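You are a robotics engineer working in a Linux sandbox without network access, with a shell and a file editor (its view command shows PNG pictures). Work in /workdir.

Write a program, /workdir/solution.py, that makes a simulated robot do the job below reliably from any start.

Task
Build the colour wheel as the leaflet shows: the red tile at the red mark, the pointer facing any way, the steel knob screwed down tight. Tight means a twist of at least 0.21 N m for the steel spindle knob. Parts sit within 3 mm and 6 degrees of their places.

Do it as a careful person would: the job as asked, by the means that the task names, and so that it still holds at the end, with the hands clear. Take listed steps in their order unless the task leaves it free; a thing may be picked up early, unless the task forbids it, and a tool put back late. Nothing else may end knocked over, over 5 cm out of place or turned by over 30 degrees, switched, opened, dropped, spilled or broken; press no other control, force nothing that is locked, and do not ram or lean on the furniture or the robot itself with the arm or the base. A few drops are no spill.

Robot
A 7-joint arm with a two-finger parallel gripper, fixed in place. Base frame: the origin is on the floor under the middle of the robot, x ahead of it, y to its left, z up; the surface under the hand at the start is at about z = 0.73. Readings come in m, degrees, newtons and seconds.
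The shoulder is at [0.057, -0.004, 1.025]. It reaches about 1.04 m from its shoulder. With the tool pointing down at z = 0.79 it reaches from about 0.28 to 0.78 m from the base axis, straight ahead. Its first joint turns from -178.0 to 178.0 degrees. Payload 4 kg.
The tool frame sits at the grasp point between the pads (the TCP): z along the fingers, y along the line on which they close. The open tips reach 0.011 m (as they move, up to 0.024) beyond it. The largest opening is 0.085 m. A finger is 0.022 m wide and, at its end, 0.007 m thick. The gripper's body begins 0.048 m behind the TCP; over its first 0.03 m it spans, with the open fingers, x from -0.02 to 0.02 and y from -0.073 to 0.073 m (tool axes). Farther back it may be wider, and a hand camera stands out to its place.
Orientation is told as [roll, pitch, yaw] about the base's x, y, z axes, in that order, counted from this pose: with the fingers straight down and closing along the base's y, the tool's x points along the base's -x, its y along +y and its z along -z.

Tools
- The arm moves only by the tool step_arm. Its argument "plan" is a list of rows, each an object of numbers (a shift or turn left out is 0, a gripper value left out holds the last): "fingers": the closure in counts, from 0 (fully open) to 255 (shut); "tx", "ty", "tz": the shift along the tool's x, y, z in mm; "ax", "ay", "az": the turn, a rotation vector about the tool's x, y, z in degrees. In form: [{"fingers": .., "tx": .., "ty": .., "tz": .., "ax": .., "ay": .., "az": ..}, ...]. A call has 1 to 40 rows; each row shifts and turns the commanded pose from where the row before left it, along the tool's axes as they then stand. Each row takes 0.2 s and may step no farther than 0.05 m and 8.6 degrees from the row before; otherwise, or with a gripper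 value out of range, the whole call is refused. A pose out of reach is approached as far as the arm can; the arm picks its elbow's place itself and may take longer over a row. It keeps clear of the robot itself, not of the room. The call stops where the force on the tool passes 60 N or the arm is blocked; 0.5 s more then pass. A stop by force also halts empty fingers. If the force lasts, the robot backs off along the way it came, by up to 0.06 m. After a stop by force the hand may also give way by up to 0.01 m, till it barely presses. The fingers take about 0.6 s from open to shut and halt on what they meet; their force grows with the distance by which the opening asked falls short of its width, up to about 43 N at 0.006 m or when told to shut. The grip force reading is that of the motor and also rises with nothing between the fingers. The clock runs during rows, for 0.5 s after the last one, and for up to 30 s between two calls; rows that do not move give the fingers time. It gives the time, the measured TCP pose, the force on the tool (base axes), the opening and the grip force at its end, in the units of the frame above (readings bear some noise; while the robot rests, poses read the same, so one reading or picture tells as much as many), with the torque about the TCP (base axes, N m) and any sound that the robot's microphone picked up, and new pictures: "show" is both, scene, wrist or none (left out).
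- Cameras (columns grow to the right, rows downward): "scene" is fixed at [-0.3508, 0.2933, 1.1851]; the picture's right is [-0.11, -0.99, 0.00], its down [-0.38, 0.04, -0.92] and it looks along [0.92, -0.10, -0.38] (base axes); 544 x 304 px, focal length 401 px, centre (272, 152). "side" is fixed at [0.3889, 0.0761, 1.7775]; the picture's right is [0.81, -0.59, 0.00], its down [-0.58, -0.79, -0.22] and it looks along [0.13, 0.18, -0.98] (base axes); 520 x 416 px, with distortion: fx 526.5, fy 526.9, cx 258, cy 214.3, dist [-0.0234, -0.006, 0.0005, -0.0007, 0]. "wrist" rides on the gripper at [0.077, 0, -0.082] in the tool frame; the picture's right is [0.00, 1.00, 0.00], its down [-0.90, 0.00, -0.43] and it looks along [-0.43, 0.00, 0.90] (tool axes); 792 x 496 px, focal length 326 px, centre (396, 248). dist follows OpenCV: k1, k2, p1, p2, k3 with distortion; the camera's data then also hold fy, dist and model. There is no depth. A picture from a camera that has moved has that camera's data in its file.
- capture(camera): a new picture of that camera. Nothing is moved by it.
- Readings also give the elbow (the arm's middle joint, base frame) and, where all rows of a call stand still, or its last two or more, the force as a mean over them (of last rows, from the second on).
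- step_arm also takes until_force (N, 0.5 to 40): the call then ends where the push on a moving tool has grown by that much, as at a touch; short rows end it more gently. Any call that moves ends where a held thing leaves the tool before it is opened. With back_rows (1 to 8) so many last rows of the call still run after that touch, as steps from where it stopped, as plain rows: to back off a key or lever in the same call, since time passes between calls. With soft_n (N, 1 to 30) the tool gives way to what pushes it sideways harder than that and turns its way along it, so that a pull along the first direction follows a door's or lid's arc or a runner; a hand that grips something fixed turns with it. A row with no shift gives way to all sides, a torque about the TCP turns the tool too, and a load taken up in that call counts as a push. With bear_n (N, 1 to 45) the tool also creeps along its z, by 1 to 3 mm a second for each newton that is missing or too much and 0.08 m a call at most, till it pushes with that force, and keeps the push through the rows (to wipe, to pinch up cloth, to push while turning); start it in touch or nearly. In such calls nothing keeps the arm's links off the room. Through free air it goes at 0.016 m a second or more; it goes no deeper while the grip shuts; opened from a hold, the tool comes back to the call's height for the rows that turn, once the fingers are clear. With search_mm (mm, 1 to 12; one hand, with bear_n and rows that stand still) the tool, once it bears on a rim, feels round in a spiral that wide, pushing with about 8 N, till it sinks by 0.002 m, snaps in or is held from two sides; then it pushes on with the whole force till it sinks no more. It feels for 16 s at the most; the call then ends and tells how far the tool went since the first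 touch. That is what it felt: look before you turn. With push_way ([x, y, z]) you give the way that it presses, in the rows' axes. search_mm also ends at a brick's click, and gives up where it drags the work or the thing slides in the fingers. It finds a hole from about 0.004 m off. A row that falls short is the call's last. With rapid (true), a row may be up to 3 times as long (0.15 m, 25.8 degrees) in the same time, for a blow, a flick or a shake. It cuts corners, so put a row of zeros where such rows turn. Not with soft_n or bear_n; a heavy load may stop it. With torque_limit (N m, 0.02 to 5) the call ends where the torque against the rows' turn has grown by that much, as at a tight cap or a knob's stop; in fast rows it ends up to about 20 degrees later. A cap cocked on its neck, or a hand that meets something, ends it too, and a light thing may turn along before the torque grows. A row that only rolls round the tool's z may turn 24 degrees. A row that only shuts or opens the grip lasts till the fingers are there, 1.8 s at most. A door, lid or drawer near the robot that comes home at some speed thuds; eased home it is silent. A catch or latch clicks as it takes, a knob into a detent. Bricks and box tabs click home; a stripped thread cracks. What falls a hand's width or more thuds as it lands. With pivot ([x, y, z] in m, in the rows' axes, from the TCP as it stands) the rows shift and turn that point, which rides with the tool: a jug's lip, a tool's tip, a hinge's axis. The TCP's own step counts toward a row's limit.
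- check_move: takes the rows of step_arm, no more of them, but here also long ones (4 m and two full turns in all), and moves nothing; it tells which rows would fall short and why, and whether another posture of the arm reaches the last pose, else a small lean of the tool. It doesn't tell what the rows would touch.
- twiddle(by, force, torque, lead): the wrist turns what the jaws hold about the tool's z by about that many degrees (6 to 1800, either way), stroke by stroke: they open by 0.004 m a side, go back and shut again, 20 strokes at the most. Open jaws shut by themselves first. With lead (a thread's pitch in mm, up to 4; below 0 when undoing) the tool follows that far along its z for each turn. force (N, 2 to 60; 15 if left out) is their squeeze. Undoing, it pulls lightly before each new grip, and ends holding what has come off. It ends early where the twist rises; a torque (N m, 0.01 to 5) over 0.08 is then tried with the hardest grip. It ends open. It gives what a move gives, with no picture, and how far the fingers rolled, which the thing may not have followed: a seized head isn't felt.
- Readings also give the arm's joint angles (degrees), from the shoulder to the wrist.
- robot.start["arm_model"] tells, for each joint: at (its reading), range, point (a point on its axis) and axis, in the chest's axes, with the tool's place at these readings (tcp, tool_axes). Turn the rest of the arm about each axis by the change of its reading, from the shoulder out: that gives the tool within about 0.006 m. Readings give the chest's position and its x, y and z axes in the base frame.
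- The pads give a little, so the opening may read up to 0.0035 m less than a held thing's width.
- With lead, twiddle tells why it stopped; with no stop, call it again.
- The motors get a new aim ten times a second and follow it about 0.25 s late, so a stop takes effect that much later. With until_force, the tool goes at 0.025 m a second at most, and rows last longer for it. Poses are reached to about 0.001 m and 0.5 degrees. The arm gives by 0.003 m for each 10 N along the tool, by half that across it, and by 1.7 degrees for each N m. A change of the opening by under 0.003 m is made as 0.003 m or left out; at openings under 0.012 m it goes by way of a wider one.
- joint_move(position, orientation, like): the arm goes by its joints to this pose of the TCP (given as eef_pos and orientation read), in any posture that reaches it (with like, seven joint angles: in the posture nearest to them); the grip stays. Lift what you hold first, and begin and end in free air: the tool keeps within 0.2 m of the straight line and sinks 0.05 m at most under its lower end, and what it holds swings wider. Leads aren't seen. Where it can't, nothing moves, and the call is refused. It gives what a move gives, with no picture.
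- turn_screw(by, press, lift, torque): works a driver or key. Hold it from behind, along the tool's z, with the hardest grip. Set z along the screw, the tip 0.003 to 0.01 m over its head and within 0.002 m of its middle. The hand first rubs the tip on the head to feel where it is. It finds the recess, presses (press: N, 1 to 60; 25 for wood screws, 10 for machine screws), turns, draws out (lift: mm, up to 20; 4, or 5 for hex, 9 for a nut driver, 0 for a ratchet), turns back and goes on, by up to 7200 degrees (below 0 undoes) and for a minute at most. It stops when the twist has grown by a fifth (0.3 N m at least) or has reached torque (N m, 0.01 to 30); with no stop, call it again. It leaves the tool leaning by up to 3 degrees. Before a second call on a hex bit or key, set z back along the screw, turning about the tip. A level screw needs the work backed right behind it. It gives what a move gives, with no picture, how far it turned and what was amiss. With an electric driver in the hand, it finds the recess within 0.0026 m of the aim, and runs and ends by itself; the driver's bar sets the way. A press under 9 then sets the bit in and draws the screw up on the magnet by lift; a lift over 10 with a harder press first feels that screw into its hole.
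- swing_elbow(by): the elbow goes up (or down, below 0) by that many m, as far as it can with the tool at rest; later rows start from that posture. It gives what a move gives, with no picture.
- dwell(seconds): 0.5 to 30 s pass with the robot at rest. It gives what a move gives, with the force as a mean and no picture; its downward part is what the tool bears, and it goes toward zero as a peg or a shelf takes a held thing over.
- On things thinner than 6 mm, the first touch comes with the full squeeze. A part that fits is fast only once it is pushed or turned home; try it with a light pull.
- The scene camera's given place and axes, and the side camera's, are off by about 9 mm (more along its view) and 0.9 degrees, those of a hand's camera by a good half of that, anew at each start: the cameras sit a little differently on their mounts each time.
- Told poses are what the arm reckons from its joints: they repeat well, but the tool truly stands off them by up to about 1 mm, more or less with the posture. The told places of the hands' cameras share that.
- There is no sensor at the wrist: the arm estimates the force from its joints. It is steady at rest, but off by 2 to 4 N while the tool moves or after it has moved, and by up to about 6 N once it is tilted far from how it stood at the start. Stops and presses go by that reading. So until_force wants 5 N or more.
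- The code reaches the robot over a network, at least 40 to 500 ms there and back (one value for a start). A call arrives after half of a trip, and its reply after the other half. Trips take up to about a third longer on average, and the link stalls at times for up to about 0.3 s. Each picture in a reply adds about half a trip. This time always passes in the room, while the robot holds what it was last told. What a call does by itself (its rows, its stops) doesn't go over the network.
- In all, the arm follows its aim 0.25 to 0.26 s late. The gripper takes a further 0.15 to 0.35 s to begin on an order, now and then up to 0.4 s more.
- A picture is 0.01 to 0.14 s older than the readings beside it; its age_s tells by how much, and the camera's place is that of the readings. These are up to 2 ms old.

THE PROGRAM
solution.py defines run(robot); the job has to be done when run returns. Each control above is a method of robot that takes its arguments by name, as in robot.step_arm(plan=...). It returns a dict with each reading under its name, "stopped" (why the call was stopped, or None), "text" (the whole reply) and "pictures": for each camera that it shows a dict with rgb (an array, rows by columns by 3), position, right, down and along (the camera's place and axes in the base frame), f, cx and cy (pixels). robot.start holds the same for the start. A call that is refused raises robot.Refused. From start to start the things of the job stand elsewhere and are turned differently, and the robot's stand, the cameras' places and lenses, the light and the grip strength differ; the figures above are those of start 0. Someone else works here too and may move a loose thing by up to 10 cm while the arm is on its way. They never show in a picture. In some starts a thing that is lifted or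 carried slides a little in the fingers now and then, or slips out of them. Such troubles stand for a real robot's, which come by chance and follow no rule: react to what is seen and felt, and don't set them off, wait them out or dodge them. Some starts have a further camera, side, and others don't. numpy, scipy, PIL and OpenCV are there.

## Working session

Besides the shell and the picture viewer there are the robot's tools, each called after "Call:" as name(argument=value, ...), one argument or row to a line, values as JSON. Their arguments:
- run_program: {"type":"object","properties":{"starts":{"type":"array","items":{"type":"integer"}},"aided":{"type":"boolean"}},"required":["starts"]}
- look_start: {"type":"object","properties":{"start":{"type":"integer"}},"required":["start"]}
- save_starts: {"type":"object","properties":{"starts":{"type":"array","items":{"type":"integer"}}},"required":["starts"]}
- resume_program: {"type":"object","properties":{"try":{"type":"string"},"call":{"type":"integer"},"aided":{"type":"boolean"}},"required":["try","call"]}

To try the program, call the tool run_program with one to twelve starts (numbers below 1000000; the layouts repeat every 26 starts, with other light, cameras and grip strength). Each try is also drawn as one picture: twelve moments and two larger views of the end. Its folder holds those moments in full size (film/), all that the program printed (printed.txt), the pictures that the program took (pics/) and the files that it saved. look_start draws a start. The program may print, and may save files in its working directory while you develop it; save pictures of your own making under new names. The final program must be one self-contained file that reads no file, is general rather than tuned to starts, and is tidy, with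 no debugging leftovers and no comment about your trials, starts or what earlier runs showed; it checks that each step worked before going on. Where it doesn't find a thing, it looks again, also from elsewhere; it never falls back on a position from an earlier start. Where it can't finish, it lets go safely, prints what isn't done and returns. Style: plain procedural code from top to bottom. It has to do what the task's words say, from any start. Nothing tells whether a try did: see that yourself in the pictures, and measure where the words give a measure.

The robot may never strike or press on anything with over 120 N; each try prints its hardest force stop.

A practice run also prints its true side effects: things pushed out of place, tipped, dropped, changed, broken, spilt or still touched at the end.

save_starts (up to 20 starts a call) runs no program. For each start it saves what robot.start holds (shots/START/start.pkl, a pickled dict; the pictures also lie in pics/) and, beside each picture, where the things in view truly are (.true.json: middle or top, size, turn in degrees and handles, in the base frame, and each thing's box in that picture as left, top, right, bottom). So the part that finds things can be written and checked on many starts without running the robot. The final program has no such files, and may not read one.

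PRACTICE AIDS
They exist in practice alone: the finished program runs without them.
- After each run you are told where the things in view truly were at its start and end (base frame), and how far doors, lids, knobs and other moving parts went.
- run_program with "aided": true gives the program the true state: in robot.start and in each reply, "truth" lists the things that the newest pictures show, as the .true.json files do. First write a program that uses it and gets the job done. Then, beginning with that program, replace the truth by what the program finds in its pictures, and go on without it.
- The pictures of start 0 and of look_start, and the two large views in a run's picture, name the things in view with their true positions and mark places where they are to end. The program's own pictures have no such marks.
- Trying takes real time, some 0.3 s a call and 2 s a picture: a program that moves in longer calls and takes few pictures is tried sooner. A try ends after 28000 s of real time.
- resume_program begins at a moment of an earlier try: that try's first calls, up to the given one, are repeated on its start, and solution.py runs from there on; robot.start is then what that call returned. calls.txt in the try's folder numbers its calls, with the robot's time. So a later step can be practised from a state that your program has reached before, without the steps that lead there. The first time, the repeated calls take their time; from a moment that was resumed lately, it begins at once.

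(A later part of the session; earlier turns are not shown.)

```bash
cd /workdir && cat src/c_motion.py src/d_find.py
```

```text
# ---------------------------------------------------------------- where the hand can go

def arm_of(start):
    model, chest = start['arm_model'], frame(np.array(start['chest axes']).T, start['chest position'])
    tool = chest @ frame(Rotation.from_matrix(np.array(model['tool_axes']).T).as_matrix(), model['tcp'])
    points = moved(chest, np.array(model['point']))
    return dict(at=np.array(model['at']), range=np.array(model['range']), tool=tool, points=points,
                axes=unit(np.array(model['axis'])) @ chest[:3, :3].T,
                shoulder=np.r_[points[0, :2], points[1, 2]], wrist=moved(inverse(tool), points[5]))


def forward(arm, joints):
    """The tool's pose at these joint angles, and a point on each joint's axis and its direction."""
    pose, points, axes = np.eye(4), [], []
    for point, axis, degrees in zip(arm['points'], arm['axes'], joints - arm['at']):
        points.append(moved(pose, point))
        axes.append(pose[:3, :3] @ axis)
        pose = pose @ about(point, axis, degrees)
    return pose @ arm['tool'], np.array(points), np.array(axes)


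def bearing(arm, point):
    x, y = point[:2] - arm['shoulder'][:2]
    return np.degrees(np.arctan2(y, x))


def overreach(arm, pose):
    """The shift by which a pose lies beyond the stretched arm."""
    out = moved(pose, arm['wrist']) - arm['shoulder']
    return unit(out) * max(0, np.linalg.norm(out) - ARM_SPAN)


def posture(arm, pose):
    """Joint angles for a pose, with the elbow up and clear of the joints' limits, or None."""
    if overreach(arm, pose).any():
        return None
    joints = np.array([bearing(arm, moved(pose, arm['wrist'])), 50, 0, 60, 0, 70, 0])
    x, y = (forward(arm, joints)[0][:3, :3].T @ pose[:3, 0])[:2]
    joints[6], free = -np.degrees(np.arctan2(y, x)), [0, 1, 3, 4, 5, 6]
    for _ in range(30):
        reached, points, axes = forward(arm, joints)
        gap = pose_gap(reached, pose) * np.repeat([1, 0.3], 3)
        if np.linalg.norm(gap) < 3e-4:
            joints = (joints + 180) % 360 - 180
            inside = (joints > arm['range'][:, 0] + 8) & (joints < arm['range'][:, 1] - 8)
            return joints if inside.all() and joints[5] > 15 else None
        slopes = np.c_[np.cross(axes, reached[:3, 3] - points), 0.3 * axes][free]
        step = np.degrees(slopes @ np.linalg.solve(slopes.T @ slopes + 1e-5 * np.eye(6), gap))
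        joints[free] += step * min(1, 20 / abs(step).max())
    return None


def floor_under(job, points):
    """The height of the table, the board or the base at each point."""
    heights = np.full(len(points), job['board'][2, 3] - BOARD['height'] / 2)
    on_board = (abs(moved(inverse(job['board']), points)[:, :2]) < BOARD['outline'].max(0)).all(1)
    on_base = np.linalg.norm(points[:, :2] - job['base'][:2, 3], axis=1) < BASE['radius']
    heights[on_board] += BOARD['height']
    heights[on_base] = job['base'][2, 3] + BASE['height'] / 2
    return heights


def obstacles(job, without=None):
    """Everything that stands up from the floor, as balls: rows of x, y, z and radius."""
    spindle = np.outer(BASE['height'] / 2 + np.linspace(0, SPINDLE_LENGTH - 0.003, 30), UP)
    pegs = at_height(PEGS, PEG_LENGTH - TILE['height'] / 2 - 0.003)
    groups = [(job['base'], spindle, 0.004), (job['base'], BASE['skin'], 0),
              (job['board'], BOARD['skin'], 0), (np.eye(4), job['clutter'], 0.008)]
    groups += [(seat(job['base'], name), pegs, 0.003) for name in TILES]
    groups += [(job['board'] @ shift(place), POINTER_REST['skin'], 0.001) for place in REST_PLACES]
    groups += [(pose, SHAPES[name]['skin'], 0.001) for name, pose in job['parts'].items()
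               if name not in (without, job['held'])]
    return np.vstack([np.c_[moved(pose, points), np.full(len(points), radius)]
                      for pose, points, radius in groups])


def clearance(job, balls, boxes, pose):
    """The least gap, up to 0.02, between boxes that ride on the tool and the floor or the balls."""
    corners = moved(pose, box_corners(boxes).reshape(-1, 3))
    gap = min(0.02, (corners[:, 2] - floor_under(job, corners)).min())
    local = moved(inverse(pose), balls[:, :3])
    near = ((local > boxes[:, 0].min(0) - 0.03) & (local < boxes[:, 1].max(0) + 0.03)).all(1)
    outside = np.maximum(boxes[:, None, 0] - local[near], local[near] - boxes[:, None, 1])
    return (np.linalg.norm(np.maximum(outside, 0), axis=2) - balls[near, 3]).min(initial=gap)


# ---------------------------------------------------------------- moving

def take_note(job, reading):
    """Keeps a reading. The aim is what the arm was last told, unless it has stayed far from that."""
    job['reading'], job['tool'] = reading, tool_of(reading)
    gap = pose_gap(job['aim'], job['tool'])
    if np.linalg.norm(gap[3:]) > 0.025:
        log('  rebase', reading['stopped'], mm(gap), reading['ft_force'])  #DEV
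        job['aim'] = job['tool']
    elif np.linalg.norm(gap[:3]) > 0.004:
        log('  rebase', reading['stopped'], mm(gap), reading['ft_force'], level=2)  #DEV
        job['aim'] = shift(gap[:3]) @ job['aim']
    if job['held'] and (reading['width'] < job['held_width'] / 2 or 'left the tool' in reading['text']):
        print('The', job['held'], 'part has slipped out of the fingers.')
        job['parts'][job['held']] = job['tool'] @ job['hold']
        job['held'] = None
    return reading['stopped']


def glide(job, goals, stride=0.035, **options):
    """Steps the tool through poses in straight lines. Returns why it was stopped, or None."""
    poses = [job['aim']]
    for goal in goals:
        first, gap = poses[-1], pose_gap(poses[-1], goal)
        count = 1 + int(max(np.linalg.norm(gap[:3]) / stride, np.linalg.norm(gap[3:]) / np.radians(8)))
        poses += [nudged(first, gap * (k + 1) / count) for k in range(count)]
    for start in range(0, len(poses) - 1, 40):
        stretch = poses[start:start + 41]
        steps = [pose_gap(np.eye(4), inverse(a) @ b) for a, b in zip(stretch, stretch[1:])]
        plan = [dict(zip(('tx', 'ty', 'tz', 'ax', 'ay', 'az'), np.r_[1000 * step[:3], np.degrees(step[3:])].tolist()))
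                for step in steps]
        reading = job['robot'].step_arm(plan=plan, **options)
        job['aim'] = stretch[-1]
        if reading['stopped']:
            way = [nudged(a, pose_gap(a, b) * k / 8) for a, b in zip(stretch, stretch[1:]) for k in range(9)]
            job['aim'] = min(way, key=lambda pose: distance(pose, tool_of(reading)))
        if take_note(job, reading) or distance(job['tool'], stretch[-1]) > 0.01:
            return reading['stopped'] or 'out of reach'
    return None


def settle(job, goal):
    """Goes to a pose and makes up for what the arm stays short of it."""
    glide(job, [goal], stride=0.004)
    for _ in range(2):
        log('  settle', mm(pose_gap(goal, job['tool'])), level=2)  #DEV
        if np.linalg.norm(pose_gap(job['tool'], goal)[:2]) < 0.0004:
            break
        job['aim'] = frame(job['aim'][:3, :3], job['tool'][:3, 3])
        glide(job, [goal] * 2)


def set_fingers(job, opening):
    counts = int(np.clip(round(255 * (1 - opening / FULL_OPENING)), 0, 255))
    take_note(job, job['robot'].step_arm(plan=[{'fingers': counts}, {}, {}]))


def picture(job):
    take_note(job, job['robot'].step_arm(plan=[{}], show='wrist'))
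    return view_of(job['reading'], job['mounting'])


def jump(job, goal):
    """Goes to a pose by the joints, which also puts the elbow up. Tells whether it got there."""
    robot, joints = job['robot'], posture(job['arm'], goal)
    if joints is None:
        return False
    orientation = Rotation.from_matrix(goal[:3, :3] @ FINGERS_DOWN).as_euler('xyz', degrees=True)
    try:
        reading = robot.joint_move(position=goal[:3, 3].tolist(), orientation=orientation.tolist(),
                                   like=joints.tolist())
    except robot.Refused:
        return False
    job['aim'] = goal
    return not take_note(job, reading)


def route(job, goal, margin):
    """Poses that lead up, across and down to a goal, no higher than needed to keep the margin."""
    arm, start, balls = job['arm'], job['aim'], obstacles(job)
    boxes = hand_boxes(job['reading']['width'])
    if job['held']:
        boxes = np.vstack([boxes, box_around(job['held'], job['hold'])])
    first, last = np.array(job['reading']['joint angles']), posture(arm, goal)
    count = 2 + int(max(distance(start, goal) / 0.03, abs(last - first).max() / 7))
    line = [start] + [frame(forward(arm, first + share * (last - first))[0][:3, :3],
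                            start[:3, 3] + share * (goal - start)[:3, 3])
                      for share in np.arange(1, count) / count] + [goal]
    for level in min(start[2, 3], goal[2, 3]) + np.arange(0, 0.3, 0.012):
        way = [shift(UP * max(0, level - pose[2, 3])) @ pose for pose in line]
        way = [shift(-overreach(arm, pose)) @ pose for pose in way]
        if all(clearance(job, balls, boxes, shift(-UP * margin) @ pose) > 0.014 for pose in way):
            break
    log('  route level', round(level, 3), 'joints', np.round(first), 'want', np.round(last), level=2)  #DEV
    return way[:1] * 3 + way[1:] + way[-1:] * 2 + [goal]


def travel(job, goal):
    """Goes to a pose, by a higher way if it is held up. Tells whether it got there with its load."""
    load, margin = job['held'], 0
    for _ in range(4):
        if posture(job['arm'], goal) is None:
            break
        stopped = glide(job, route(job, goal, margin))
        if not stopped or job['held'] != load:
            return not stopped
        log('  travel stopped', stopped)  #DEV
        margin += 0.03 * (stopped != 'out of reach')
    return False


def look_pose(job, target, yaw, reach, slant):
    """A pose that shows the target from about that far, and that slant from the vertical.

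    Yaw counts from the side that faces the robot; the wrist can't roll through 0.
    """
    arm, balls = job['arm'], obstacles(job)
    axes = turn(UP, bearing(arm, target) + yaw) @ turn(Y, 17 - slant) @ FINGERS_DOWN
    sideways = turn(UP, bearing(arm, target) - 90) @ X
    for extra in np.arange(0, 0.25, 0.03):
        pose = frame(axes, target - axes @ (CAMERA[:3, 3] + (reach + extra) * (turn(Y, -17) @ UP)))
        for lean in (0, 5, 10, -10, 15, 20, -20, 25, 30, 35, 40, 45, 50):
            leaning = about(target, sideways, lean) @ pose
            joints = posture(arm, leaning)
            if joints is not None and joints[3] > 25:
                if clearance(job, balls, hand_boxes(FULL_OPENING), leaning) > 0.018:
                    return leaning
                break
    return None


def look(job, target, stances):
    """Views of a target, one for each stance (yaw, reach, slant) that the arm can take."""
    views = []
    for stance in stances:
        pose = look_pose(job, target, *stance)
        if pose is not None and travel(job, pose):
            if not job['held'] and job['reading']['width'] < FULL_OPENING - 0.003:
                set_fingers(job, FULL_OPENING)
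            views.append(picture(job))
            balance(job, views[-1])
    return views


# ---------------------------------------------------------------- getting to know the scene

def spot_base(job, view):
    """The base's rough pose from a view and, if need be, from further ones. None if it isn't there."""
    plate = spot_plate(view)
    if plate is None:
        return None
    base = turned_to_mark(view, plate)
    for yaw in (-60, -300, -150):
        if base is None:
            for view in look(job, plate[:3, 3], [(yaw, 0.36, 5)]):
                closer = spot_plate(view)
                base = None if closer is None else turned_to_mark(view, closer)
    return base


def find_base(job):
    """Sweeps the camera round from high up till it sees the base. Tells whether it has."""
    arm = job['arm']
    first = bearing(arm, job['tool'][:3, 3])
    for radius, yaw in ((0.58, -60), (0.58, -300), (0.42, -120)):
        for swing in (0, -30, 30, 60, 90, 0, -60, -90):
            place = arm['shoulder'] + turn(UP, first + swing) @ X * radius
            pose = frame(turn(UP, first + swing + yaw) @ turn(Y, 5) @ FINGERS_DOWN, place)
            if jump(job, pose) or travel(job, pose):
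                base = spot_base(job, picture(job))
                if base is not None:
                    job['base'], job['board'] = base, base @ inverse(BASE_ON_BOARD)
                    return True
    return False


def calibrate_camera(job):
    """Looks at the base from all sides to learn its pose and how the camera sits on the hand."""
    views = []
    for stance in ((-45, 0.34, 15), (-135, 0.32, 25), (-225, 0.32, 25), (-315, 0.34, 15),
                   (-270, 0.22, 42), (-180, 0.22, 10), (-90, 0.22, 42)):
        views += look(job, job['base'][:3, 3], [stance])
        calibrate(job, views, [20, 14, 10, 7, 4, 3], with_pads=False)
    calibrate(job, views, [14, 12, 10, 8, 6, 4, 3, 2, 2], with_pads=True)
    for view in views:
        balance(job, view)
    return views


def base_shows(job, views):
    """Whether the views bear out the base where it is known to stand."""
    fitted = [fit([view], BASE, job['base'], [4, 3, 2, 2], [0.001] * 3 + [0.002] * 3) for view in views]
    log(' base', [(round(edge_support(view, BASE, base), 2), round(1000 * distance(base, job['base']), 1)) for view, base in zip(views, fitted)], level=2)  #DEV
    return any(edge_support(view, BASE, base) > 0.5 and distance(base, job['base']) < 0.0015
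               for view, base in zip(views, fitted))


def follow_base(job, views):
    """Makes sure that the base hasn't been moved, and finds it anew if it has."""
    known = job['base']
    if base_shows(job, views):
        return
    views = look(job, known[:3, 3], [(-50, 0.32, 8), (-180, 0.32, 8), (-310, 0.32, 8)])
    if base_shows(job, views):
        return
    for view in views:
        base = spot_base(job, view)
        if base is not None:
            base[2, 3] = known[2, 3]
            job['base'] = fit(views, BASE, base, [10, 7, 4, 3, 2, 2], [0.005, 0.005, 1e-4, 1e-4, 1e-4, 0.1])
            job['parts'].update({name: seat(job['base'], name) for name in job['done']})
            log(' base moved', mm(pose_gap(known, job['base'])))  #DEV
            return


def sweep(job, places, yaws):
    """Wide views of places that are given on the board's plane."""
    return [view for x, y in places for view in
            look(job, moved(job['board'], np.array([x, y, 0])), [(yaw, 0.32, 22) for yaw in yaws])]


def map_clutter(job, views):
    """Notes what stands around the board: where the table is covered, up to a height that is seen free."""
    cell, size, board = 0.01, (90, 110), job['board']
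    table = board @ shift(-UP * BOARD['height'] / 2)
    spots = (np.indices(size[::-1])[::-1].transpose(1, 2, 0) - np.array(size) / 2) * cell
    masks = [np.dstack([cv2.erode((view['table'] < 8)[view['index']] * view['free'], np.ones((3, 3))), view['free']])
             for view in views]
    bare = colour_share(views, masks, table, size, cell) > 0.4
    bare = cv2.morphologyEx(np.uint8(bare), cv2.MORPH_OPEN, np.ones((2, 2)))
    bare |= (abs(spots) < BOARD['outline'].max(0) + 0.015).all(2)
    for name, pose in job['parts'].items():
        bare |= np.linalg.norm(spots - (inverse(board) @ pose)[:2, 3], axis=2) < SHAPES[name]['radius'] + 0.015
    table_top = cv2.fillConvexPoly(np.zeros_like(bare), cv2.convexHull(cv2.findNonZero(bare)), 1)
    covered = cv2.morphologyEx(1 - bare, cv2.MORPH_OPEN, np.ones((5, 5))) & cv2.erode(table_top, np.ones((7, 7)))
    heights = np.where(covered, 0.04 + 1.75 * cell * cv2.distanceTransform(1 - bare, cv2.DIST_L2, 3), -1.0)
    heights, open_table, levels = heights.clip(max=0.27), cv2.erode(bare, np.ones((3, 3))), np.arange(0, 0.27, 0.012)
    for view in views:
        eye, plain = view['camera'][:3, 3], np.minimum(view['table'], view['board'])[view['index']]
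        drop = eye[2] - table[2, 3]
        for level in levels[1:]:
            standing = heights >= level
            if level < drop and standing.any():
                places = moved(table, at_height(spots[standing], level))
                behind = moved(inverse(table), eye + (places - eye) * drop / (drop - level))[:, :2]
                through = (sample(plain, project(view, places)) < 8) & (
                    sample(open_table, behind / cell + np.array(size) / 2) > 0)
                heights[standing] = np.where(through[:, 0] & in_sight(view, places), level - 0.001, heights[standing])
    inner = cv2.erode(heights, np.ones((3, 3))) - 0.012
    job['clutter'] = moved(table, np.vstack([at_height(spots[(heights >= level) & (inner < level)], level)
                                             for level in levels]))


def propped(job, name, pose):
    """Whether the board's edge, the base or another part is near enough to hold a part up."""
    balls = obstacles(dict(job, clutter=np.empty((0, 3))), name)
    low, high = box_around(name, np.eye(4))[0]
    local = moved(inverse(pose), balls[:, :3])
    return (np.linalg.norm(local - local.clip(low, high), axis=1) - balls[:, 3]).min() < 0.003


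def at_rest(job, views, name, pose):
    """A fitted pose with its likeness, set flat on the floor where the pictures allow that."""
    shape, score = SHAPES[name], likeness(views, name, pose)
    axis = pose[:3, 2] * np.sign(pose[2, 2] + 1e-9)
    flat = unit(axis * [1, 1, 0]) if tilt(pose) > 65 else UP
    options = [(score * (1 if propped(job, name, pose) else 0.7), 0, pose)]
    if angle(axis, flat) < 30:
        level = about(pose[:3, 3], unit(np.cross(axis, flat)), angle(axis, flat)) @ pose
        gap = moved(level, shape['corners'])[:, 2].min() - floor_under(job, level[None, :3, 3])[0]
        bonus = 0.1 if angle(axis, flat) < 6 else 0.04
        if abs(gap) < 0.008:
            landed = fit(views, shape, shift(-UP * gap) @ level, [6, 4, 3, 2, 2], [0.004] * 2 + [1e-4] * 3 + [0.2])
            options.append((likeness(views, name, landed), bonus, landed))
        if gap > 0.002 and propped(job, name, level):
            raised = fit(views, shape, level, [6, 4, 3, 2, 2], [0.004] * 3 + [1e-4, 1e-4, 0.2])
            options.append((likeness(views, name, raised), bonus / 2, raised))
    score, _, pose = max(options, key=lambda option: option[0] + option[1])
    return score, pose


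def sightings(job, views, name, centre, half):
    """Possible poses of a part around a place, as (likeness, pose), the best first."""
    guesses = [job['parts'][name]] if name in job['parts'] else []
    guesses += patches(job, views, name, centre, half)
    if len(job['done']) == (TILES + STACK).index(name):
        guesses.append(seat(job['base'], name))
    taken = [pose for other, pose in job['parts'].items() if other != name and other in TILES and name in TILES]
    found = []
    for guess in guesses:
        clear = clearest(views, name, guess)
        if len(clear) < 2:
            continue
        fits = (best_fit(clear, name, [shift(UP * up) @ guess for up in (0, -0.006, 0.006)], tipping=1e-4),
                best_fit(clear, name, tipped(job, name, guess)), best_fit(clear, name, upended(job, name, guess)))
        score, pose = max((at_rest(job, clear, name, pose) for pose in fits),
                          key=lambda each: each[0] - 0.05 * (tilt(each[1]) > 3 and name != 'spacer'))
        if all(distance(pose, other) > 0.008 for other in taken):
            found.append((score, pose))
            if score > 0.72:
                break
    return sorted(found, key=lambda each: -each[0])


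def name_tiles(job, views, name, moved_far):
    """Adds what the views show of a tile's colour, and shares out the colours among the loose tiles anew."""
    faces = [(view, face_colour(view, name, job['parts'][name])) for view in views]
    odd = np.sum([[min(30, oddness(view, other, face[0])) for other in TILES] for view, face in faces if face], 0)
    job['tints'][name] = odd if moved_far else odd + job['tints'][name]
    names = [other for other in TILES if other not in job['done']]
    tiles = [(job['parts'].pop(other), job['tints'][other]) for other in names if other in job['parts']]
    costs = [[tints[TILES.index(other)] for other in names] for _, tints in tiles]
    before = [n for n in names if any(t is job['tints'].get(n) for _, t in tiles)]  #DEV
    for tile, colour in zip(*linear_sum_assignment(costs)):
        if before[tile] != names[colour]: log(' renamed', before[tile], names[colour], np.round(costs[tile]))  #DEV
        job['parts'][names[colour]], job['tints'][names[colour]] = tiles[tile]


def identify(job, views, name, centre, half, least):
    """Notes the pose of a part if it is found around a place, and tells whether it was.

    Where another part is known to lie, the place goes to the one that fits it better.
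    """
    found = sightings(job, views, name, centre, half)
    for score, pose in found:
        clear = clearest(views, name, pose)
        rivals = [other for other, place in job['parts'].items() if other != name and distance(place, pose) < 0.008]
        if score > least and not any(
                other in job['done'] or likeness(clear, other, best_fit(clear, other, [job['parts'][other]])) > score
                for other in rivals):
            log(' seen', name, round(score, 2), versus(job, name, pose), rivals, level=1 if score < 0.55 or rivals else 2)  #DEV
            moved_far = name not in job['parts'] or distance(job['parts'][name], pose) > 0.008
            job['parts'] = {other: place for other, place in job['parts'].items() if other not in rivals}
            job['parts'][name] = pose
            if name in TILES:
                name_tiles(job, views, name, moved_far)
            return name in job['parts']
    log(' unseen', name, round(max([s for s, _ in found], default=0), 2))  #DEV
    return False


def survey(job, views, names):
    """Looks for parts all over the board and around it; twice, as one may lose its place to another."""
    for name in names * 2:
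        if name not in job['parts']:
            identify(job, views, name, job['board'][:3, 3], (0.36, 0.48), 0.3)


def check_neighbours(job, views, name):
    """Brings the poses of the parts near this one up to date."""
    centre = job['parts'][name]
    for other in [other for other in job['parts'] if other not in job['done'] + [name]]:
        pose = job['parts'].get(other, centre)
        clear = clearest(views, other, pose)
        if len(clear) >= 2 and 0 < distance(pose, centre) < 0.16:
            score, pose = at_rest(job, clear, other, best_fit(clear, other, [pose]))
            if score > 0.6:
                job['parts'][other] = pose
            else:
                identify(job, clear, other, pose[:3, 3], (0.15, 0.15), 0.5)


def stays(job, views, name):
    """Whether a part that was let go on its pegs or the spindle is seen at just the height it should have."""
    pose, shape, slack = job['parts'][name], SHAPES[name], [0.0007, 0.0007, 0.0004, 0.003, 0.003, 0.05]
    if len(views) < 2 or np.linalg.norm((pose - seat(job['base'], name))[:2, 3]) > 0.0002:
        return False
    scores = [np.mean([edge_support(view, shape, fit([view], shape, shift(UP * up) @ pose, [3, 2, 2], slack))
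                       for view in views]) for up in (0, -0.007, -0.0035, 0.0035, 0.007)]
    log(' stays', name, np.round(scores, 2), versus(job, name, pose), level=2 if scores[0] > max(0.5, max(scores[1:]) + 0.1) else 1)  #DEV
    return scores[0] > max(0.42, *scores[1:])


def locate(job, name):
    """Gets a part's pose from two close views, and searches when it is gone. Returns the views, or None."""
    for attempt in range(6):
        twist = 17 * attempt
        if name in job['parts']:
            centre = job['parts'][name][:3, 3]
            views = look(job, centre, [(-45 - twist, 0.19, 30), (-315 + twist, 0.19, 30)])
            if stays(job, views, name):
                return views
            if identify(job, views, name, centre, (0.16, 0.16), 0.52 - 0.025 * attempt):
                if np.linalg.norm(job['parts'][name][:3, 3] - centre) < 0.04:
                    check_neighbours(job, views, name)
                    return views
                continue
            job['parts'].pop(name, None)
            survey(job, look(job, centre, [(-290 + twist, 0.3, 15), (-70 - twist, 0.3, 15)]), [name])
        if name not in job['parts']:
            places = [(x, y) for x in (-0.12, 0.14) for y in (-0.27, 0, 0.27)]
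            survey(job, sweep(job, places, (-50 - twist, -140 - twist)), [name])
    return None
```

```bash
cd /workdir && cat src/e_plan.py src/f_work.py dev_tail.py
```

```text
# ---------------------------------------------------------------- choosing grasps

def pinches(name, pose):
    """Ways to pinch a part: the middle between the pads, the line they close on, and the width."""
    if name in TILES:
        ways = [((0, 0), 90, 0.044), ((0, 0.0153), 0, 0.068),
                ((-0.005, 0.0033), -22.2, 0.0628), ((0.005, 0.0033), 22.2, 0.0628)]
    elif name == 'pointer':
        ways = [((0, 0), 90, 0.019)]
    elif name == 'knob':
        ways = [((0, 0), way, 0.029) for way in range(15, 180, 30)]
    else:
        level = np.degrees(np.arctan2(-pose[2, 0], pose[2, 1]))
        ways = [((0, 0), level + way, 2 * SHAPES[name]['radius']) for way in range(0, 180, 15)]
    return [(moved(pose, np.r_[middle, 0]), pose[:3, :3] @ turn(UP, way + back) @ X, width)
            for middle, way, width in ways for back in (0, 180)]


def grasps(name, pose):
    """Tool poses that hold a part, each with its width and a cost for lean and for a short bite."""
    height, foot, found = SHAPES[name]['height'], SHAPES[name]['foot'], []
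    axis = pose[:3, 2] * -np.sign(pose[2, 2] + 1e-9)
    contact = np.outer(np.linspace(foot - 0.47 * height, 0.47 * height, 16), pose[:3, 2])
    for middle, across, width in pinches(name, pose):
        down = unit(across * across[2] - UP)
        for along in [turn(across, lean) @ down for lean in range(-45, 46, 9)] + [axis]:
            lean, askew = angle(along, -UP), angle(along, axis)
            if lean > 50:
                continue
            axes = np.c_[np.cross(across, along), across, along]
            for slide in (0, 0.006 * np.sign(axes[2, 0]))[:1 + (abs(axes[2, 0]) > 0.25)]:
                for depth in np.arange(-0.0025, 0.007, 0.0015):
                    x, _, z = (contact @ axes - [slide, 0, depth]).T
                    bite = np.clip((0.011 - abs(x)) / 0.003, 0, 1) * np.clip(-z / 0.002, 0, 1)
                    bite = 1000 * (height - foot) * bite.mean()
                    if bite > 3:
                        cost = 0.2 * max(0, 8 - bite) ** 2 + 0.3 * max(0, min(11, 750 * (height - foot)) - bite)
                        cost += 0.03 * lean + 0.05 * askew + 100 * abs(slide)
                        cost += 6 * (name in TILES and width > 0.05)
                        place = middle + axes @ [slide, 0, depth - tip_reach(width)]
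                        found.append((cost, frame(axes, place), width))
    return sorted(found, key=lambda grasp: grasp[0])


def crowding(job, balls, opening, poses):
    """A cost for how tightly the hand fits at these poses; infinite where it doesn't."""
    boxes, gap = hand_boxes(opening), 1
    for pose in poses:
        gap = min(gap, clearance(job, balls, boxes, pose))
        if gap < 0.0005:
            return np.inf
    return 0.8 * max(0, 3.5 - 1000 * gap) ** 2 + 0.1 * max(0, 10 - 1000 * gap)


def plan_release(job, balls, name, hold, width, target):
    """The best way to set a held part down as target, or one that looks the same: (cost, pose, drop)."""
    options = []
    for yaw in [0] if name in TILES and distance(target, seat(job['base'], name)) < 0.01 else range(0, 360, 30):
        for flip in [0] if name == 'knob' else [0, 180]:
            pose = about(target[:3, 3], UP, yaw) @ target @ frame(turn(Y, flip))
            tool = pose @ inverse(hold)
            if tool[2, 2] < -0.25 and not overreach(job['arm'], shift(UP * 0.04) @ tool).any():
                options += [(250 * drop + crowding(job, balls, width + 0.006, [shift(UP * drop) @ tool]), pose, drop)
                            for drop in (0, 0.002, 0.004, 0.007, 0.01, 0.013)]
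    best = np.inf, None, 0
    for cost, pose, drop in sorted(options, key=lambda option: option[0]):
        if cost < best[0]:
            ends = [posture(job['arm'], shift(UP * up) @ pose @ inverse(hold)) for up in (0, 0.04)]
            if all(joints is not None for joints in ends):
                cost += max(0, abs(ends[0][6]) - 130) / 30
                best = min(best, (cost, pose, drop), key=lambda option: option[0])
    return best


def free_spot(job, balls, name):
    """A level pose for the part on a bare stretch of the board, well within reach."""
    spots = board_spots(job, 0.015, SHAPES[name]['radius'] + 0.005)
    standing = balls[balls[:, 2] > spots[0, 2] + 0.002]
    room = np.array([np.linalg.norm(standing[:, :2] - spot[:2], axis=1).min() for spot in spots])
    out = np.linalg.norm((spots - job['arm']['shoulder'])[:, :2], axis=1)
    way = np.linalg.norm(spots - job['parts'][name][:3, 3], axis=1)
    merit = np.minimum(room, SHAPES[name]['radius'] + 0.035) - np.maximum(0, abs(out - 0.52) - 0.14) - 0.03 * way
    return shift(spots[merit.argmax()] + UP * SHAPES[name]['height'] / 2)


def plan_rest(job, balls, name, hold, width, spot):
    """The best way to set a held part down on a spot. A knob that can't be righted goes on its side."""
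    best = plan_release(job, balls, name, hold, width, spot)
    if name == 'knob' and hold[2, 2] > 0.3:
        across = unit(hold[1, :3] * [1, 1, 0])
        for up in (np.cross(across, UP), np.cross(UP, across)):
            side = frame(np.array([UP, np.cross(up, UP), up]), spot[:3, 3] + UP * 0.0065)
            cost, pose, drop = plan_release(job, balls, name, hold, width, side)
            best = min(best, (cost + 12, pose, drop), key=lambda option: option[0])
    return best


def plan_grasp(job, name):
    """The best (tool pose, width) for taking a part: straight to its seat, or else to a free spot."""
    pose, balls, arm = job['parts'][name], obstacles(job, name), job['arm']
    spot, onward = free_spot(job, balls, name), {}
    least, best = np.inf, None
    for cost, tool, width in grasps(name, pose):
        if cost >= least:
            break
        approach = [tool @ shift(-UP * back) for back in (0, 0.02, STAND_OFF)]
        if overreach(arm, shift(UP * 0.02) @ tool).any():
            continue
        cost += 4 * sum(distance(tool, other) < 0.008 and abs(tool[:3, 1] @ other[:3, 1]) > 0.93
                        for other in job['failed'])
        cost += max(crowding(job, balls, width + 0.012, approach), crowding(job, balls, width, [tool]))
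        if cost >= least:
            continue
        hold = inverse(tool) @ pose
        key = tuple(np.round(np.r_[hold[:3, 2] * 20, hold[:3, 3] * 2000, width * 1000, hold[:3, 1] * (name in TILES)]))
        if key not in onward:
            onward[key] = plan_release(job, balls, name, hold, width, first_seat(job['base'], name))[0]
            if onward[key] > 12:
                onward[key] = min(onward[key], 12 + plan_rest(job, balls, name, hold, width, spot)[0])
        if cost + onward[key] < least and all(posture(arm, step) is not None for step in approach[::2]):
            least, best = cost + onward[key], (tool, width)
            job['why'] = f'cost {cost:.1f}+{onward[key]:.1f} lean {angle(tool[:3, 2], -UP):.0f} w {width * 1000:.0f} hold {np.round(hold[:3, 3] * 1000, 1)}'  #DEV
    return best


# ---------------------------------------------------------------- handling the parts

def pick(job, name):
    """Takes a part from where it was last seen. Tells whether it is in the fingers."""
    grasp = plan_grasp(job, name)
    if grasp is None:
        log(' no grasp', name); keep(job, [], 'nograsp')  #DEV
        return False
    log(' grasp', name, job['why'], level=2)  #DEV
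    (tool, width), pose = grasp, job['parts'][name]
    hold = inverse(tool) @ pose
    job['failed'].append(tool)
    set_fingers(job, width + 0.012)
    if not travel(job, tool @ shift(-UP * STAND_OFF)):
        log(' no way to', name)  #DEV
        return False
    view = picture(job)
    pose = fit([view], SHAPES[name], pose, [5, 4, 3, 2, 2], [0.001, 0.001, 0.0003, 0.002, 0.002, 0.01])
    log(' pre', name, round(edge_support(view, SHAPES[name], pose), 2), mm(pose_gap(job['parts'][name], pose)), level=2 if edge_support(view, SHAPES[name], pose) > 0.5 else 1)  #DEV
    if edge_support(view, SHAPES[name], pose) < 0.35:
        return False
    job['parts'][name], tool = pose, pose @ inverse(hold)
    settle(job, tool @ shift(-UP * 0.028))
    if not glide(job, [tool], stride=0.003, until_force=8):
        set_fingers(job, 0)
        log(' grip', name, job['reading']['width'], job['reading']['finger_force'], job['reading']['ft_force'], mm(pose_gap(tool, job['tool'])), level=2)  #DEV
        if -0.005 < job['reading']['width'] - width < 0.003:
            hold[:3, 3] += (inverse(job['tool']) @ tool)[:3, 3] * [1, 0, 1]
            job.update(held=name, hold=hold, held_width=width, failed=[])
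            if glide(job, [shift(UP * 0.018) @ job['aim']], stride=0.005, until_force=12):
                log(' lift stopped', name, job['reading']['stopped'])  #DEV
                let_go(job)
            return job['held'] is not None
        set_fingers(job, width + 0.012)
    log(' pick failed', name, job['reading']['stopped'], mm(pose_gap(tool, job['tool'])))  #DEV
    glide(job, [job['aim'] @ shift(-UP * STAND_OFF)])
    return False


def check_hold(job):
    """Takes a picture and finds in it how the part sits in the fingers. Returns the view.

    One view tells little about depth, so the part keeps its height unless the edges show a slide.
    """
    view = picture(job)
    if job['held']:
        shape, across = SHAPES[job['held']], unit(view['tool'][:3, 1] * [1, 1, 0])
        back = inverse(frame(np.c_[np.cross(across, UP), across, UP]))
        own = dict(view, camera=back @ view['camera'], tool=back @ view['tool'])
        pose = own['tool'] @ job['hold']
        kept = fit([own], shape, pose, [7, 5, 4, 3, 2, 2], [0.001, 0.0005, 0.00005, 0.001, 0.001, 0.003])
        slid = [fit([own], shape, about(pose[:3, 3], Y, tip) @ shift([x, 0, z]) @ pose,
                    [9, 7, 5, 4, 3, 2, 2], [0.002, 0.0005, 0.003, 0.003, 0.15, 0.003])
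                for x, z in ((0, 0), (0, -0.006), (0.006, 0), (-0.006, 0)) for tip in (0, -15, 15)]
        count, costs = in_sight(own, shape_edges(own, shape, kept)[0]).sum(), np.repeat([800, 18], 3)
        best = max([kept] + slid, key=lambda fitted: count * edge_support(own, shape, fitted)
                   - 8 * (fitted is not kept) - np.linalg.norm(pose_gap(kept, fitted) * costs))
        slid = max(slid, key=lambda fitted: edge_support(own, shape, fitted))  #DEV
        log(' hold', job['held'], round(edge_support(own, shape, kept), 2), mm(pose_gap(pose, kept)), round(edge_support(own, shape, slid), 2), mm(pose_gap(pose, slid)), 'true', true_hold(job, back, pose), level=2 if best is kept else 1)  #DEV
        job['hold'] = inverse(own['tool']) @ best
    return view


def let_go(job):
    """Opens the fingers a little and takes them up and away."""
    name, job['held'] = job['held'], None
    if name:
        job['parts'][name] = job['tool'] @ job['hold']
        set_fingers(job, job['held_width'] + 0.006)
    glide(job, [shift(UP * 0.035) @ job['aim']], stride=0.012)


def park(job):
    """Sets the held part down flat on a free spot of the board, or else where it came from."""
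    name, balls = job['held'], obstacles(job)
    _, pose, drop = plan_rest(job, balls, name, job['hold'], job['held_width'], free_spot(job, balls, name))
    if pose is None:
        pose = job['parts'][name]
    log(' park', name, np.round(pose[:3, 3], 3), drop)  #DEV
    travel(job, shift(UP * 0.03) @ pose @ inverse(job['hold']))
    check_hold(job)
    if job['held']:
        corners = moved(job['tool'] @ job['hold'], SHAPES[name]['corners'])
        gap = (corners[:, 2] - floor_under(job, corners)).min()
        glide(job, [shift(UP * (drop + 0.0005 - gap)) @ job['aim']], stride=0.002, until_force=6)
    let_go(job)


def entry_height(job, name):
    """How far above its first seat a part meets the spindle, or the tiles beside it."""
    if name in TILES:
        return TILE['height']
    tip = job['base'][2, 3] + BASE['height'] / 2 + SPINDLE_LENGTH
    return tip - first_seat(job['base'], name)[2, 3] + SHAPES[name]['height'] / 2


def feel_for_hole(job):
    """Bears down lightly and feels round until the part sinks onto its pegs or the spindle."""
    down = (-job['tool'][2, :3]).tolist()
    reading = job['robot'].step_arm(plan=[{}] * 3, bear_n=6, search_mm=4, push_way=down)
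    log(reading['text'].replace('\n', ' '), mm(pose_gap(job['tool'], tool_of(reading))))  #DEV
    job['aim'] = tool_of(reading)
    take_note(job, reading)


def put_on(job, name):
    """Lowers the held part onto its pegs or the spindle and lets go. Tells whether it went on."""
    entry, target, misses = entry_height(job, name), first_seat(job['base'], name), 0
    for _ in range(5):
        planned = job['hold']
        cost, pose, drop = plan_release(job, obstacles(job), name, planned, job['held_width'], target)
        if misses == 2 or cost > 15 or not travel(job, shift(UP * (entry + 0.014)) @ pose @ inverse(planned)):
            return False
        view = check_hold(job)
        if not job['held']:
            return False
        if distance(planned, job['hold']) > 0.003 or angle(planned[:3, 2], job['hold'][:3, 2]) > 3:
            continue
        base = fit([view], BASE, job['base'], [5, 4, 3, 2, 2], [0.0005] * 3 + [1e-4] * 3)
        log(' base', name, mm(pose_gap(job['base'], base))[:3], round(edge_support(view, BASE, base), 2), 'drop', drop, level=2)  #DEV
        tool = base @ inverse(job['base']) @ pose @ inverse(job['hold'])
        settle(job, shift(UP * (entry + 0.003)) @ tool)
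        started = max(drop, entry - 0.008)
        stopped = glide(job, [shift(UP * started) @ tool], stride=0.001, until_force=6)
        log(' enter', name, bool(stopped), mm(pose_gap(tool, job['tool'])), job['reading']['ft_force'], level=1 if stopped else 2)  #DEV
        if stopped and job['held'] and job['tool'][2, 3] - tool[2, 3] > started + 0.002:
            feel_for_hole(job)
        elif job['held'] and name != 'knob':
            stopped = glide(job, [shift(UP * drop) @ tool], stride=0.003, until_force=8)
            log(' insert', name, bool(stopped), mm(pose_gap(tool, job['tool'])), job['reading']['ft_force'], level=1 if stopped else 2)  #DEV
        short = job['tool'][2, 3] - tool[2, 3]
        if not job['held']:
            return False
        if short < started + 0.002:
            let_go(job)
            job['parts'][name] = pose
            return True
        misses += 1
        glide(job, [shift(UP * (entry + 0.014 - short)) @ job['aim']], stride=0.01)
    return False


def tighten(job):
    """Takes the knob on the spindle from above and turns it down its thread till it bears the twist.

    Fingers that slip before the full twist is felt get a last try with the least that will do.
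    """
    seated = seat(job['base'], 'knob')
    place = seated[:3, 3] + UP * (tip_reach(0.029) - 0.001)
    axes = turn(UP, bearing(job['arm'], place) - 180) @ FINGERS_DOWN
    set_fingers(job, 0.041)
    if not travel(job, frame(axes, place + UP * 0.035)):
        return
    settle(job, frame(axes, place + UP * 0.022))
    for by, torque in [(900, FULL_TWIST)] * 4 + [(60, LEAST_TWIST)]:
        if glide(job, [frame(axes, place)], stride=0.003, until_force=8):
            break
        reading = job['robot'].twiddle(by=by, force=15, torque=torque, lead=THREAD_PITCH)
        log('twiddle', reading['stopped'], reading['fingers rolled'], mm(pose_gap(frame(axes, place), tool_of(reading))), reading['wrist_torque'])  #DEV
        job['aim'], axes = tool_of(reading), turn(UP, reading['orientation'][2]) @ FINGERS_DOWN
        if take_note(job, reading):
            job['tight'] = 'twist' in reading['stopped']
            break
    job['parts']['knob'] = seated
    let_go(job)


def on_thread(job):
    """Whether the knob sits on the spindle, the right way up."""
    local = inverse(seat(job['base'], 'knob')) @ job['parts']['knob']
    return np.linalg.norm(local[:2, 3]) < 0.003 and abs(local[2, 3]) < THREAD_TRAVEL + 0.005 and local[2, 2] > 0.9


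def in_place(job, name):
    pose, target = job['parts'][name], seat(job['base'], name)
    turned = angle(pose[:3, 1], target[:3, 1]) if name in TILES else 0
    return distance(pose, target) < 0.0025 and tilt(pose) < 5 and turned < 5 and (name != 'knob' or job['tight'])


def install(job, name):
    """Brings one part to its place, looking again after every try. Tells whether it is there."""
    carried = False
    for attempt in range(12):
        views = locate(job, name)
        if views is None:
            return False
        if carried:
            follow_base(job, views)
        if in_place(job, name):
            log('DONE', name, attempt, mm(pose_gap(seat(job['base'], name), job['parts'][name]))[:3], level=1 if attempt > 1 else 2)  #DEV
            job['done'].append(name)
            return True
        if name == 'knob' and on_thread(job):
            tighten(job)
            continue
        carried = pick(job, name)
        if carried and not put_on(job, name) and job['held']:
            park(job)
    return False


def install_all(job, names):
    return all(name in job['done'] or install(job, name) for name in names)


def check_tiles(job):
    """Looks over the wheel, and takes tiles that don't show on their seats off the list of what is done."""
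    views = look(job, job['base'][:3, 3], [(-70, 0.28, 10), (-290, 0.28, 10)])
    for name in TILES:
        pose = fit(views, TILE, seat(job['base'], name), [4, 3, 2], [0.001] * 3 + [0.01] * 3)
        log(' check', name, round(likeness(views, name, pose), 2), level=1 if likeness(views, name, pose) < 0.45 else 2)  #DEV
        if name in job['done'] and likeness(views, name, pose) < 0.25:
            job['done'].remove(name)
            job['parts'][name] = pose


def build(job):
    """Does the steps in the leaflet's order, up to the first that fails."""
    views = calibrate_camera(job) + sweep(job, [(0, -0.22), (0, 0.22)], (-45, -150, -315))
    survey(job, views, TILES + STACK)
    map_clutter(job, views)
    keep(job, views, 'survey')  #DEV
    for stage in (TILES, TILES + STACK):
        if not install_all(job, stage):
            return
        check_tiles(job)
    install_all(job, TILES)


def run(robot):
    start, nowhere = robot.start, shift([10, 0, TABLE_HEIGHT + BOARD['height'] / 2])
    job = dict(robot=robot, arm=arm_of(start), reading=start, tool=tool_of(start), aim=tool_of(start),
               mounting=CAMERA, gain=np.full(3, 255.0), board=nowhere, base=nowhere, clutter=np.empty((0, 3)),
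               parts={}, tints={}, done=[], failed=[], held=None, tight=False)
    if not find_base(job):
        print('Not done: the base of the colour wheel was not found.')
        return
    try:
        build(job)
    except robot.Refused as refusal:
        print('The robot refused a move:', refusal)
        if job['held']:
            park(job)
    glide(job, [shift(UP * 0.04) @ job['aim']])
    left = [name for name in TILES + STACK if name not in job['done']]
    print('Not done: ' + ', '.join(left) + '.' if left else 'The colour wheel is built and the knob is tight.')




# ---- development harness
import pickle, time, traceback, copy
_run = run
_LOG = []
_TRUTH = {}
def _key(n): return {'brass': 'spacer', 'steel': 'knob', 'wooden': 'pointer'}.get(n.split()[0], n.split()[0])
def log(*a, level=1):
    _LOG.append(f"{level} [{_STATE['calls']}] " + ' '.join(map(str, a)))
def mm(gap): return np.round(gap * np.repeat([1000, 57.3], 3), 1)
def versus(job, name, pose):
    if pose is None: return 'none'
    t = _TRUTH.get(name)
    if t is None: return f'at {np.round(pose[:3, 3], 3)} tilt {tilt(pose):.0f}'
    return f"err {np.round((pose[:3, 3] - t['centre']) * 1000, 1)} tilt {tilt(pose):.0f}/{t['tilt']}"
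def true_hold(job, back, pose):
    t = _TRUTH.get(job['held'])
    return None if t is None else (np.round((moved(back, np.array(t['centre'])) - pose[:3, 3]) * 1000, 1).tolist(), t['tilt'])
def keep(job, views, tag):
    _STATE['kept'][tag] = (copy.deepcopy({k: v for k, v in job.items() if k not in ('robot', 'reading')}), [v['number'] for v in views])
_STATE = dict(calls=0, kept={}, shots=[])
class _Robot:
    def __init__(s, robot): s.r = robot; s.start = robot.start; s.Refused = robot.Refused
    def __getattr__(s, name):
        def call(**k):
            _STATE['calls'] += 1
            r = getattr(s.r, name)(**k)
            for t in r.get('truth') or []: _TRUTH[_key(t['name'])] = t
            if r.get('pictures'):
                _STATE['shots'].append({k: v for k, v in r.items() if k != 'pictures'} | dict(call=_STATE['calls'], pictures={c: {k: v for k, v in p.items() if k != 'rgb'} | dict(jpg=cv2.imencode('.png', p['rgb'])[1]) for c, p in r['pictures'].items()}))
            extra = [l for l in r['text'].split('\n') if l.split(':')[0] not in ('t','eef_pos','orientation','ft_force','mean force','wrist_torque','width','finger_force','joint angles','elbow','chest position','chest axes','fingers rolled','strokes',"joints allow a turn about the tool's z of") and 'png' not in l and 'commanded pose now lies' not in l]
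            if extra: log('   text', name, ' | '.join(extra)[:300])
            return r
        return call
_view_of = view_of
def view_of(reading, mounting):
    return _view_of(reading, mounting) | dict(number=len(_STATE['shots']) - 1)
def run(robot):
    np.set_printoptions(suppress=True, linewidth=170)
    t0 = time.process_time()
    _LOG.clear(); _TRUTH.clear(); _STATE.update(calls=0, kept={}, shots=[])
    try:
        _run(_Robot(robot))
    except Exception:
        log(traceback.format_exc(), level=0)
        print('CRASH')
    log('cpu', round(time.process_time() - t0), 'pictures', len(_STATE['shots']))
    open('dev.log', 'w').write('\n'.join(_LOG) + '\n')
    pickle.dump(_STATE, open('dev.pkl', 'wb'))
```

```bash
cd /workdir && cat t35.py sets.py dv.py t40.py lg.sh ed.py; ls runs | tail -30
```

```text
from sets import *
for r,job,V,T in sets(sys.argv[1:]):
    t0=time.time();V=V[:14];job['parts']={}
    for n in TILES+STACK:
        if n not in T: continue
        C=[]
        for k,(s,_,p) in enumerate(sightings(job,V,n,job['board'][:3,3],(.36,.48))):
            err=np.linalg.norm(p[:3,3]-T[n]['centre']);on=[m for m in TILES+STACK if m in T and np.linalg.norm(p[:3,3]-T[m]['centre'])<.022]
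            C.append(dict(k=k,s=s,err=err,on=on,tilt=tilt(p),at=moved(inverse(job['board']),p[:3,3])))
        good=[c for c in C if c['err']<.003];bad=[c for c in C if c['err']>=.003]
        g=max(good,key=lambda c:c['s']) if good else None;b=max(bad,key=lambda c:c['s']) if bad else None
        if g is None or g['s']<.55 or b and b['s']>g['s']-.15 or g['k']>1:
            print(r,n,T[n]['tilt'],'good',g and (g['k'],round(g['s'],2)),'bad',b and (round(b['s'],2),b['on'],round(b['tilt']),b['at'].round(2)))
    print(r,'time',round(time.time()-t0))
from dv import *
import dat
def sets(which=None):
    """survey views of each data set, with job and truth"""
    C=pickle.load(open('/workdir/cal2.pkl','rb'))
    for s in dat.STARTS:
        if which and str(s) not in which: continue
        job=dict(C[s],gain=np.full(3,255.),parts={},clutter=np.empty((0,3)),done=[],held=None);V=[];T={}
        for l in dat.load(s):
            v=view_of(dict(l['r'],pictures=l['p']['pictures']),job['mounting']);v['rgb']=l['p']['pictures']['wrist']['rgb'];v['call']=s
            balance(job,v);V.append(v);T.update({key(t['name']):t for t in l['p']['truth']})
        yield str(s),job,V,T
    for d in sorted(glob.glob('/workdir/runs/*/dev.pkl')):
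        r=d.split('/')[-2]
        if which and r not in which: continue
        S,job=state(r+'/')if False else state(r)
        if job is None: continue
        if r.startswith('007'): job.update(C[7])
        V=[];T={}
        for k in S['kept']['survey'][1]:
            v=shot(S,job,k=k);V.append(v)
            for n,t in v['truth'].items(): T.setdefault(n,t)
        if T: yield r,dict(job,parts={}),V,T
import pickle,glob,sys,time
from dat import grid
def log(*a,level=1):
    if level<2: print(*a)
def mm(gap): return np.round(gap * np.repeat([1000, 57.3], 3), 1)
for f in sorted(glob.glob('/workdir/src/*.py')): exec(open(f).read())
np.set_printoptions(suppress=True,linewidth=170,precision=3)
def key(n): return {'brass':'spacer','steel':'knob','wooden':'pointer'}.get(n.split()[0],n.split()[0])
def versus(job,name,pose): return '' if pose is None else f'{pose[:3,3]} {tilt(pose):.0f}'
def state(run):
    S=pickle.load(open(sorted(glob.glob(f'/workdir/runs/{run}/dev.pkl')+glob.glob(f'/workdir/runs/{run}*/dev.pkl'),key=len)[0],'rb'))
    job=dict(S['kept']['survey'][0]) if 'survey' in S['kept'] else None
    if job is not None: job.setdefault('gain',np.full(3,255.))
    return S,job
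def shot(S,job,k=None,call=None):
    r=S['shots'][k] if k is not None else min(S['shots'],key=lambda s:abs(s['call']-call))
    r=dict(r,pictures={c:dict(p,rgb=cv2.imdecode(p['jpg'],1)) for c,p in r['pictures'].items()})
    v=view_of(r,job['mounting']);v['rgb']=r['pictures']['wrist']['rgb'];v['call']=r['call'];v['truth']={key(t['name']):t for t in r.get('truth') or []}
    balance(job,v);return v
def draw(v,items,centre=None,half=90,z=3):
    c=project(v,centre if centre is not None else items[0][1][:3,3]);x0,y0=np.round(c-half).astype(int)
    im=cv2.warpAffine(v['rgb'],np.float32([[z,0,-x0*z+(z-1)/2],[0,z,-y0*z+(z-1)/2]]),(2*half*z,2*half*z),flags=cv2.INTER_CUBIC)
    for (n,P),col in zip(items,[(255,0,255),(0,255,0),(0,255,255),(255,255,0)]*5):
        pts,_,_=shape_edges(v,SHAPES[n] if isinstance(n,str) else n,P);pts=pts[in_sight(v,pts)]
        for p in (project(v,pts)-[x0,y0])*z+(z-1)/2: cv2.circle(im,tuple(int(a) for a in np.round(p*16)),16,col,-1,cv2.LINE_AA,4)
    cv2.putText(im,str(v['call']),(4,16),0,.6,(255,0,0),2)
    return im
from tr import *
import glob,time,sys,pickle
def log(*a,**k): pass
for f in sorted(glob.glob('src/[a-e]_*.py')): exec(open(f).read())
np.set_printoptions(suppress=True,linewidth=170,precision=3)
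def key(n): return {'brass':'spacer','steel':'knob','wooden':'pointer'}.get(n.split()[0],n.split()[0])
J=pickle.load(open('surv2.pkl','rb'))['008_start8']
def layout(i):
    s=start(i);arm=arm_of(s);th={}
    for k in list(range(i,40,26))+[k for k in range(1000,1020) if k%26==i]: th=truth(k)|th
    if 'colour wheel base' in th: b=np.array(th['colour wheel base']['centre'])
    elif 'colour wheel board' in th: b=np.array(th['colour wheel board']['centre'])+[.0212,.0212,0]
    else: b=np.array(th['wooden pointer']['centre'])+[.1117,.1117,0]
    b[2]=.7468
    base=frame(turn(UP,45),b)
    job=dict(arm=arm,base=base,board=base@inverse(BASE_ON_BOARD),clutter=moved(base@inverse(BASE_ON_BOARD)@inverse(J['board']),J['clutter']),parts={},held=None,done=[],failed=[])
    for n,t in th.items():
        if key(n) in SHAPES:
            R=turn(UP,t['yaw'])
            if t['tilt']:
                l=moved(inverse(job['board']),np.array(t['centre']));k=np.argmax(abs(l[:2])-BOARD['outline'].max(0))
                out=job['board'][:3,k]*np.sign(l[k]);R=turn(np.cross(UP,out),t['tilt'])@R
            job['parts'][key(n)]=frame(R,t['centre'])
    for n,p in job['parts'].items():
        job['clutter']=job['clutter'][np.linalg.norm(job['clutter'][:,:2]-p[:2,3],axis=1)>SHAPES[n]['radius']+.015]
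    return job
if __name__=='__main__':
  for i in map(int,sys.argv[1:]):
    job=layout(i)
    for n in TILES+STACK:
        if n in job['parts']:
            t=time.time();job['why']=None
            g=plan_grasp(job,n)
            if g is None or eval(job['why'].split()[1])>6: print(i,n,round(tilt(job['parts'][n])),job['why'],round(time.time()-t,1),flush=True)
        job['parts'][n]=seat(job['base'],n)
#!/bin/bash
for d in runs/$1*; do echo "== $d"; grep -v '^2' $d/dev.log | cut -c3-${2:-200} | awk '{k=$0; sub(/^\[[0-9]+\] */,"",k); if(k!=p) print; p=k}' | head -${3:-45}; done
def sub(f,a,b):
    f='/workdir/src/'+{'a':'a_shapes','b':'b_vision','c':'c_motion','d':'d_find','e':'e_plan','f':'f_work'}[f]+'.py'
    s=open(f).read();assert s.count(a)==1,(f,a,s.count(a));open(f,'w').write(s.replace(a,b))
def fn(f,name,new):
    """replace a whole top-level function"""
    import re
    f='/workdir/src/'+{'a':'a_shapes','b':'b_vision','c':'c_motion','d':'d_find','e':'e_plan','f':'f_work'}[f]+'.py'
    s=open(f).read();m=re.search(r'^def '+name+r'\(.*?(?=^def |^# ---|^[A-Z_]+ = |\Z)',s,re.S|re.M);assert m,name
    open(f,'w').write(s[:m.start()]+(new.strip('\n')+'\n\n\n' if new else '')+s[m.end():])
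003_start0
004_start23
005_start1
005_start11
005_start15
005_start18
005_start19
005_start22
005_start4
005_start8
006_start1
007_start7
008_start0
008_start19
008_start23
008_start4
008_start8
008_start9
010_start0
011_start4
012_start4
013_start0
013_start19
013_start23
013_start8
014_start8
```

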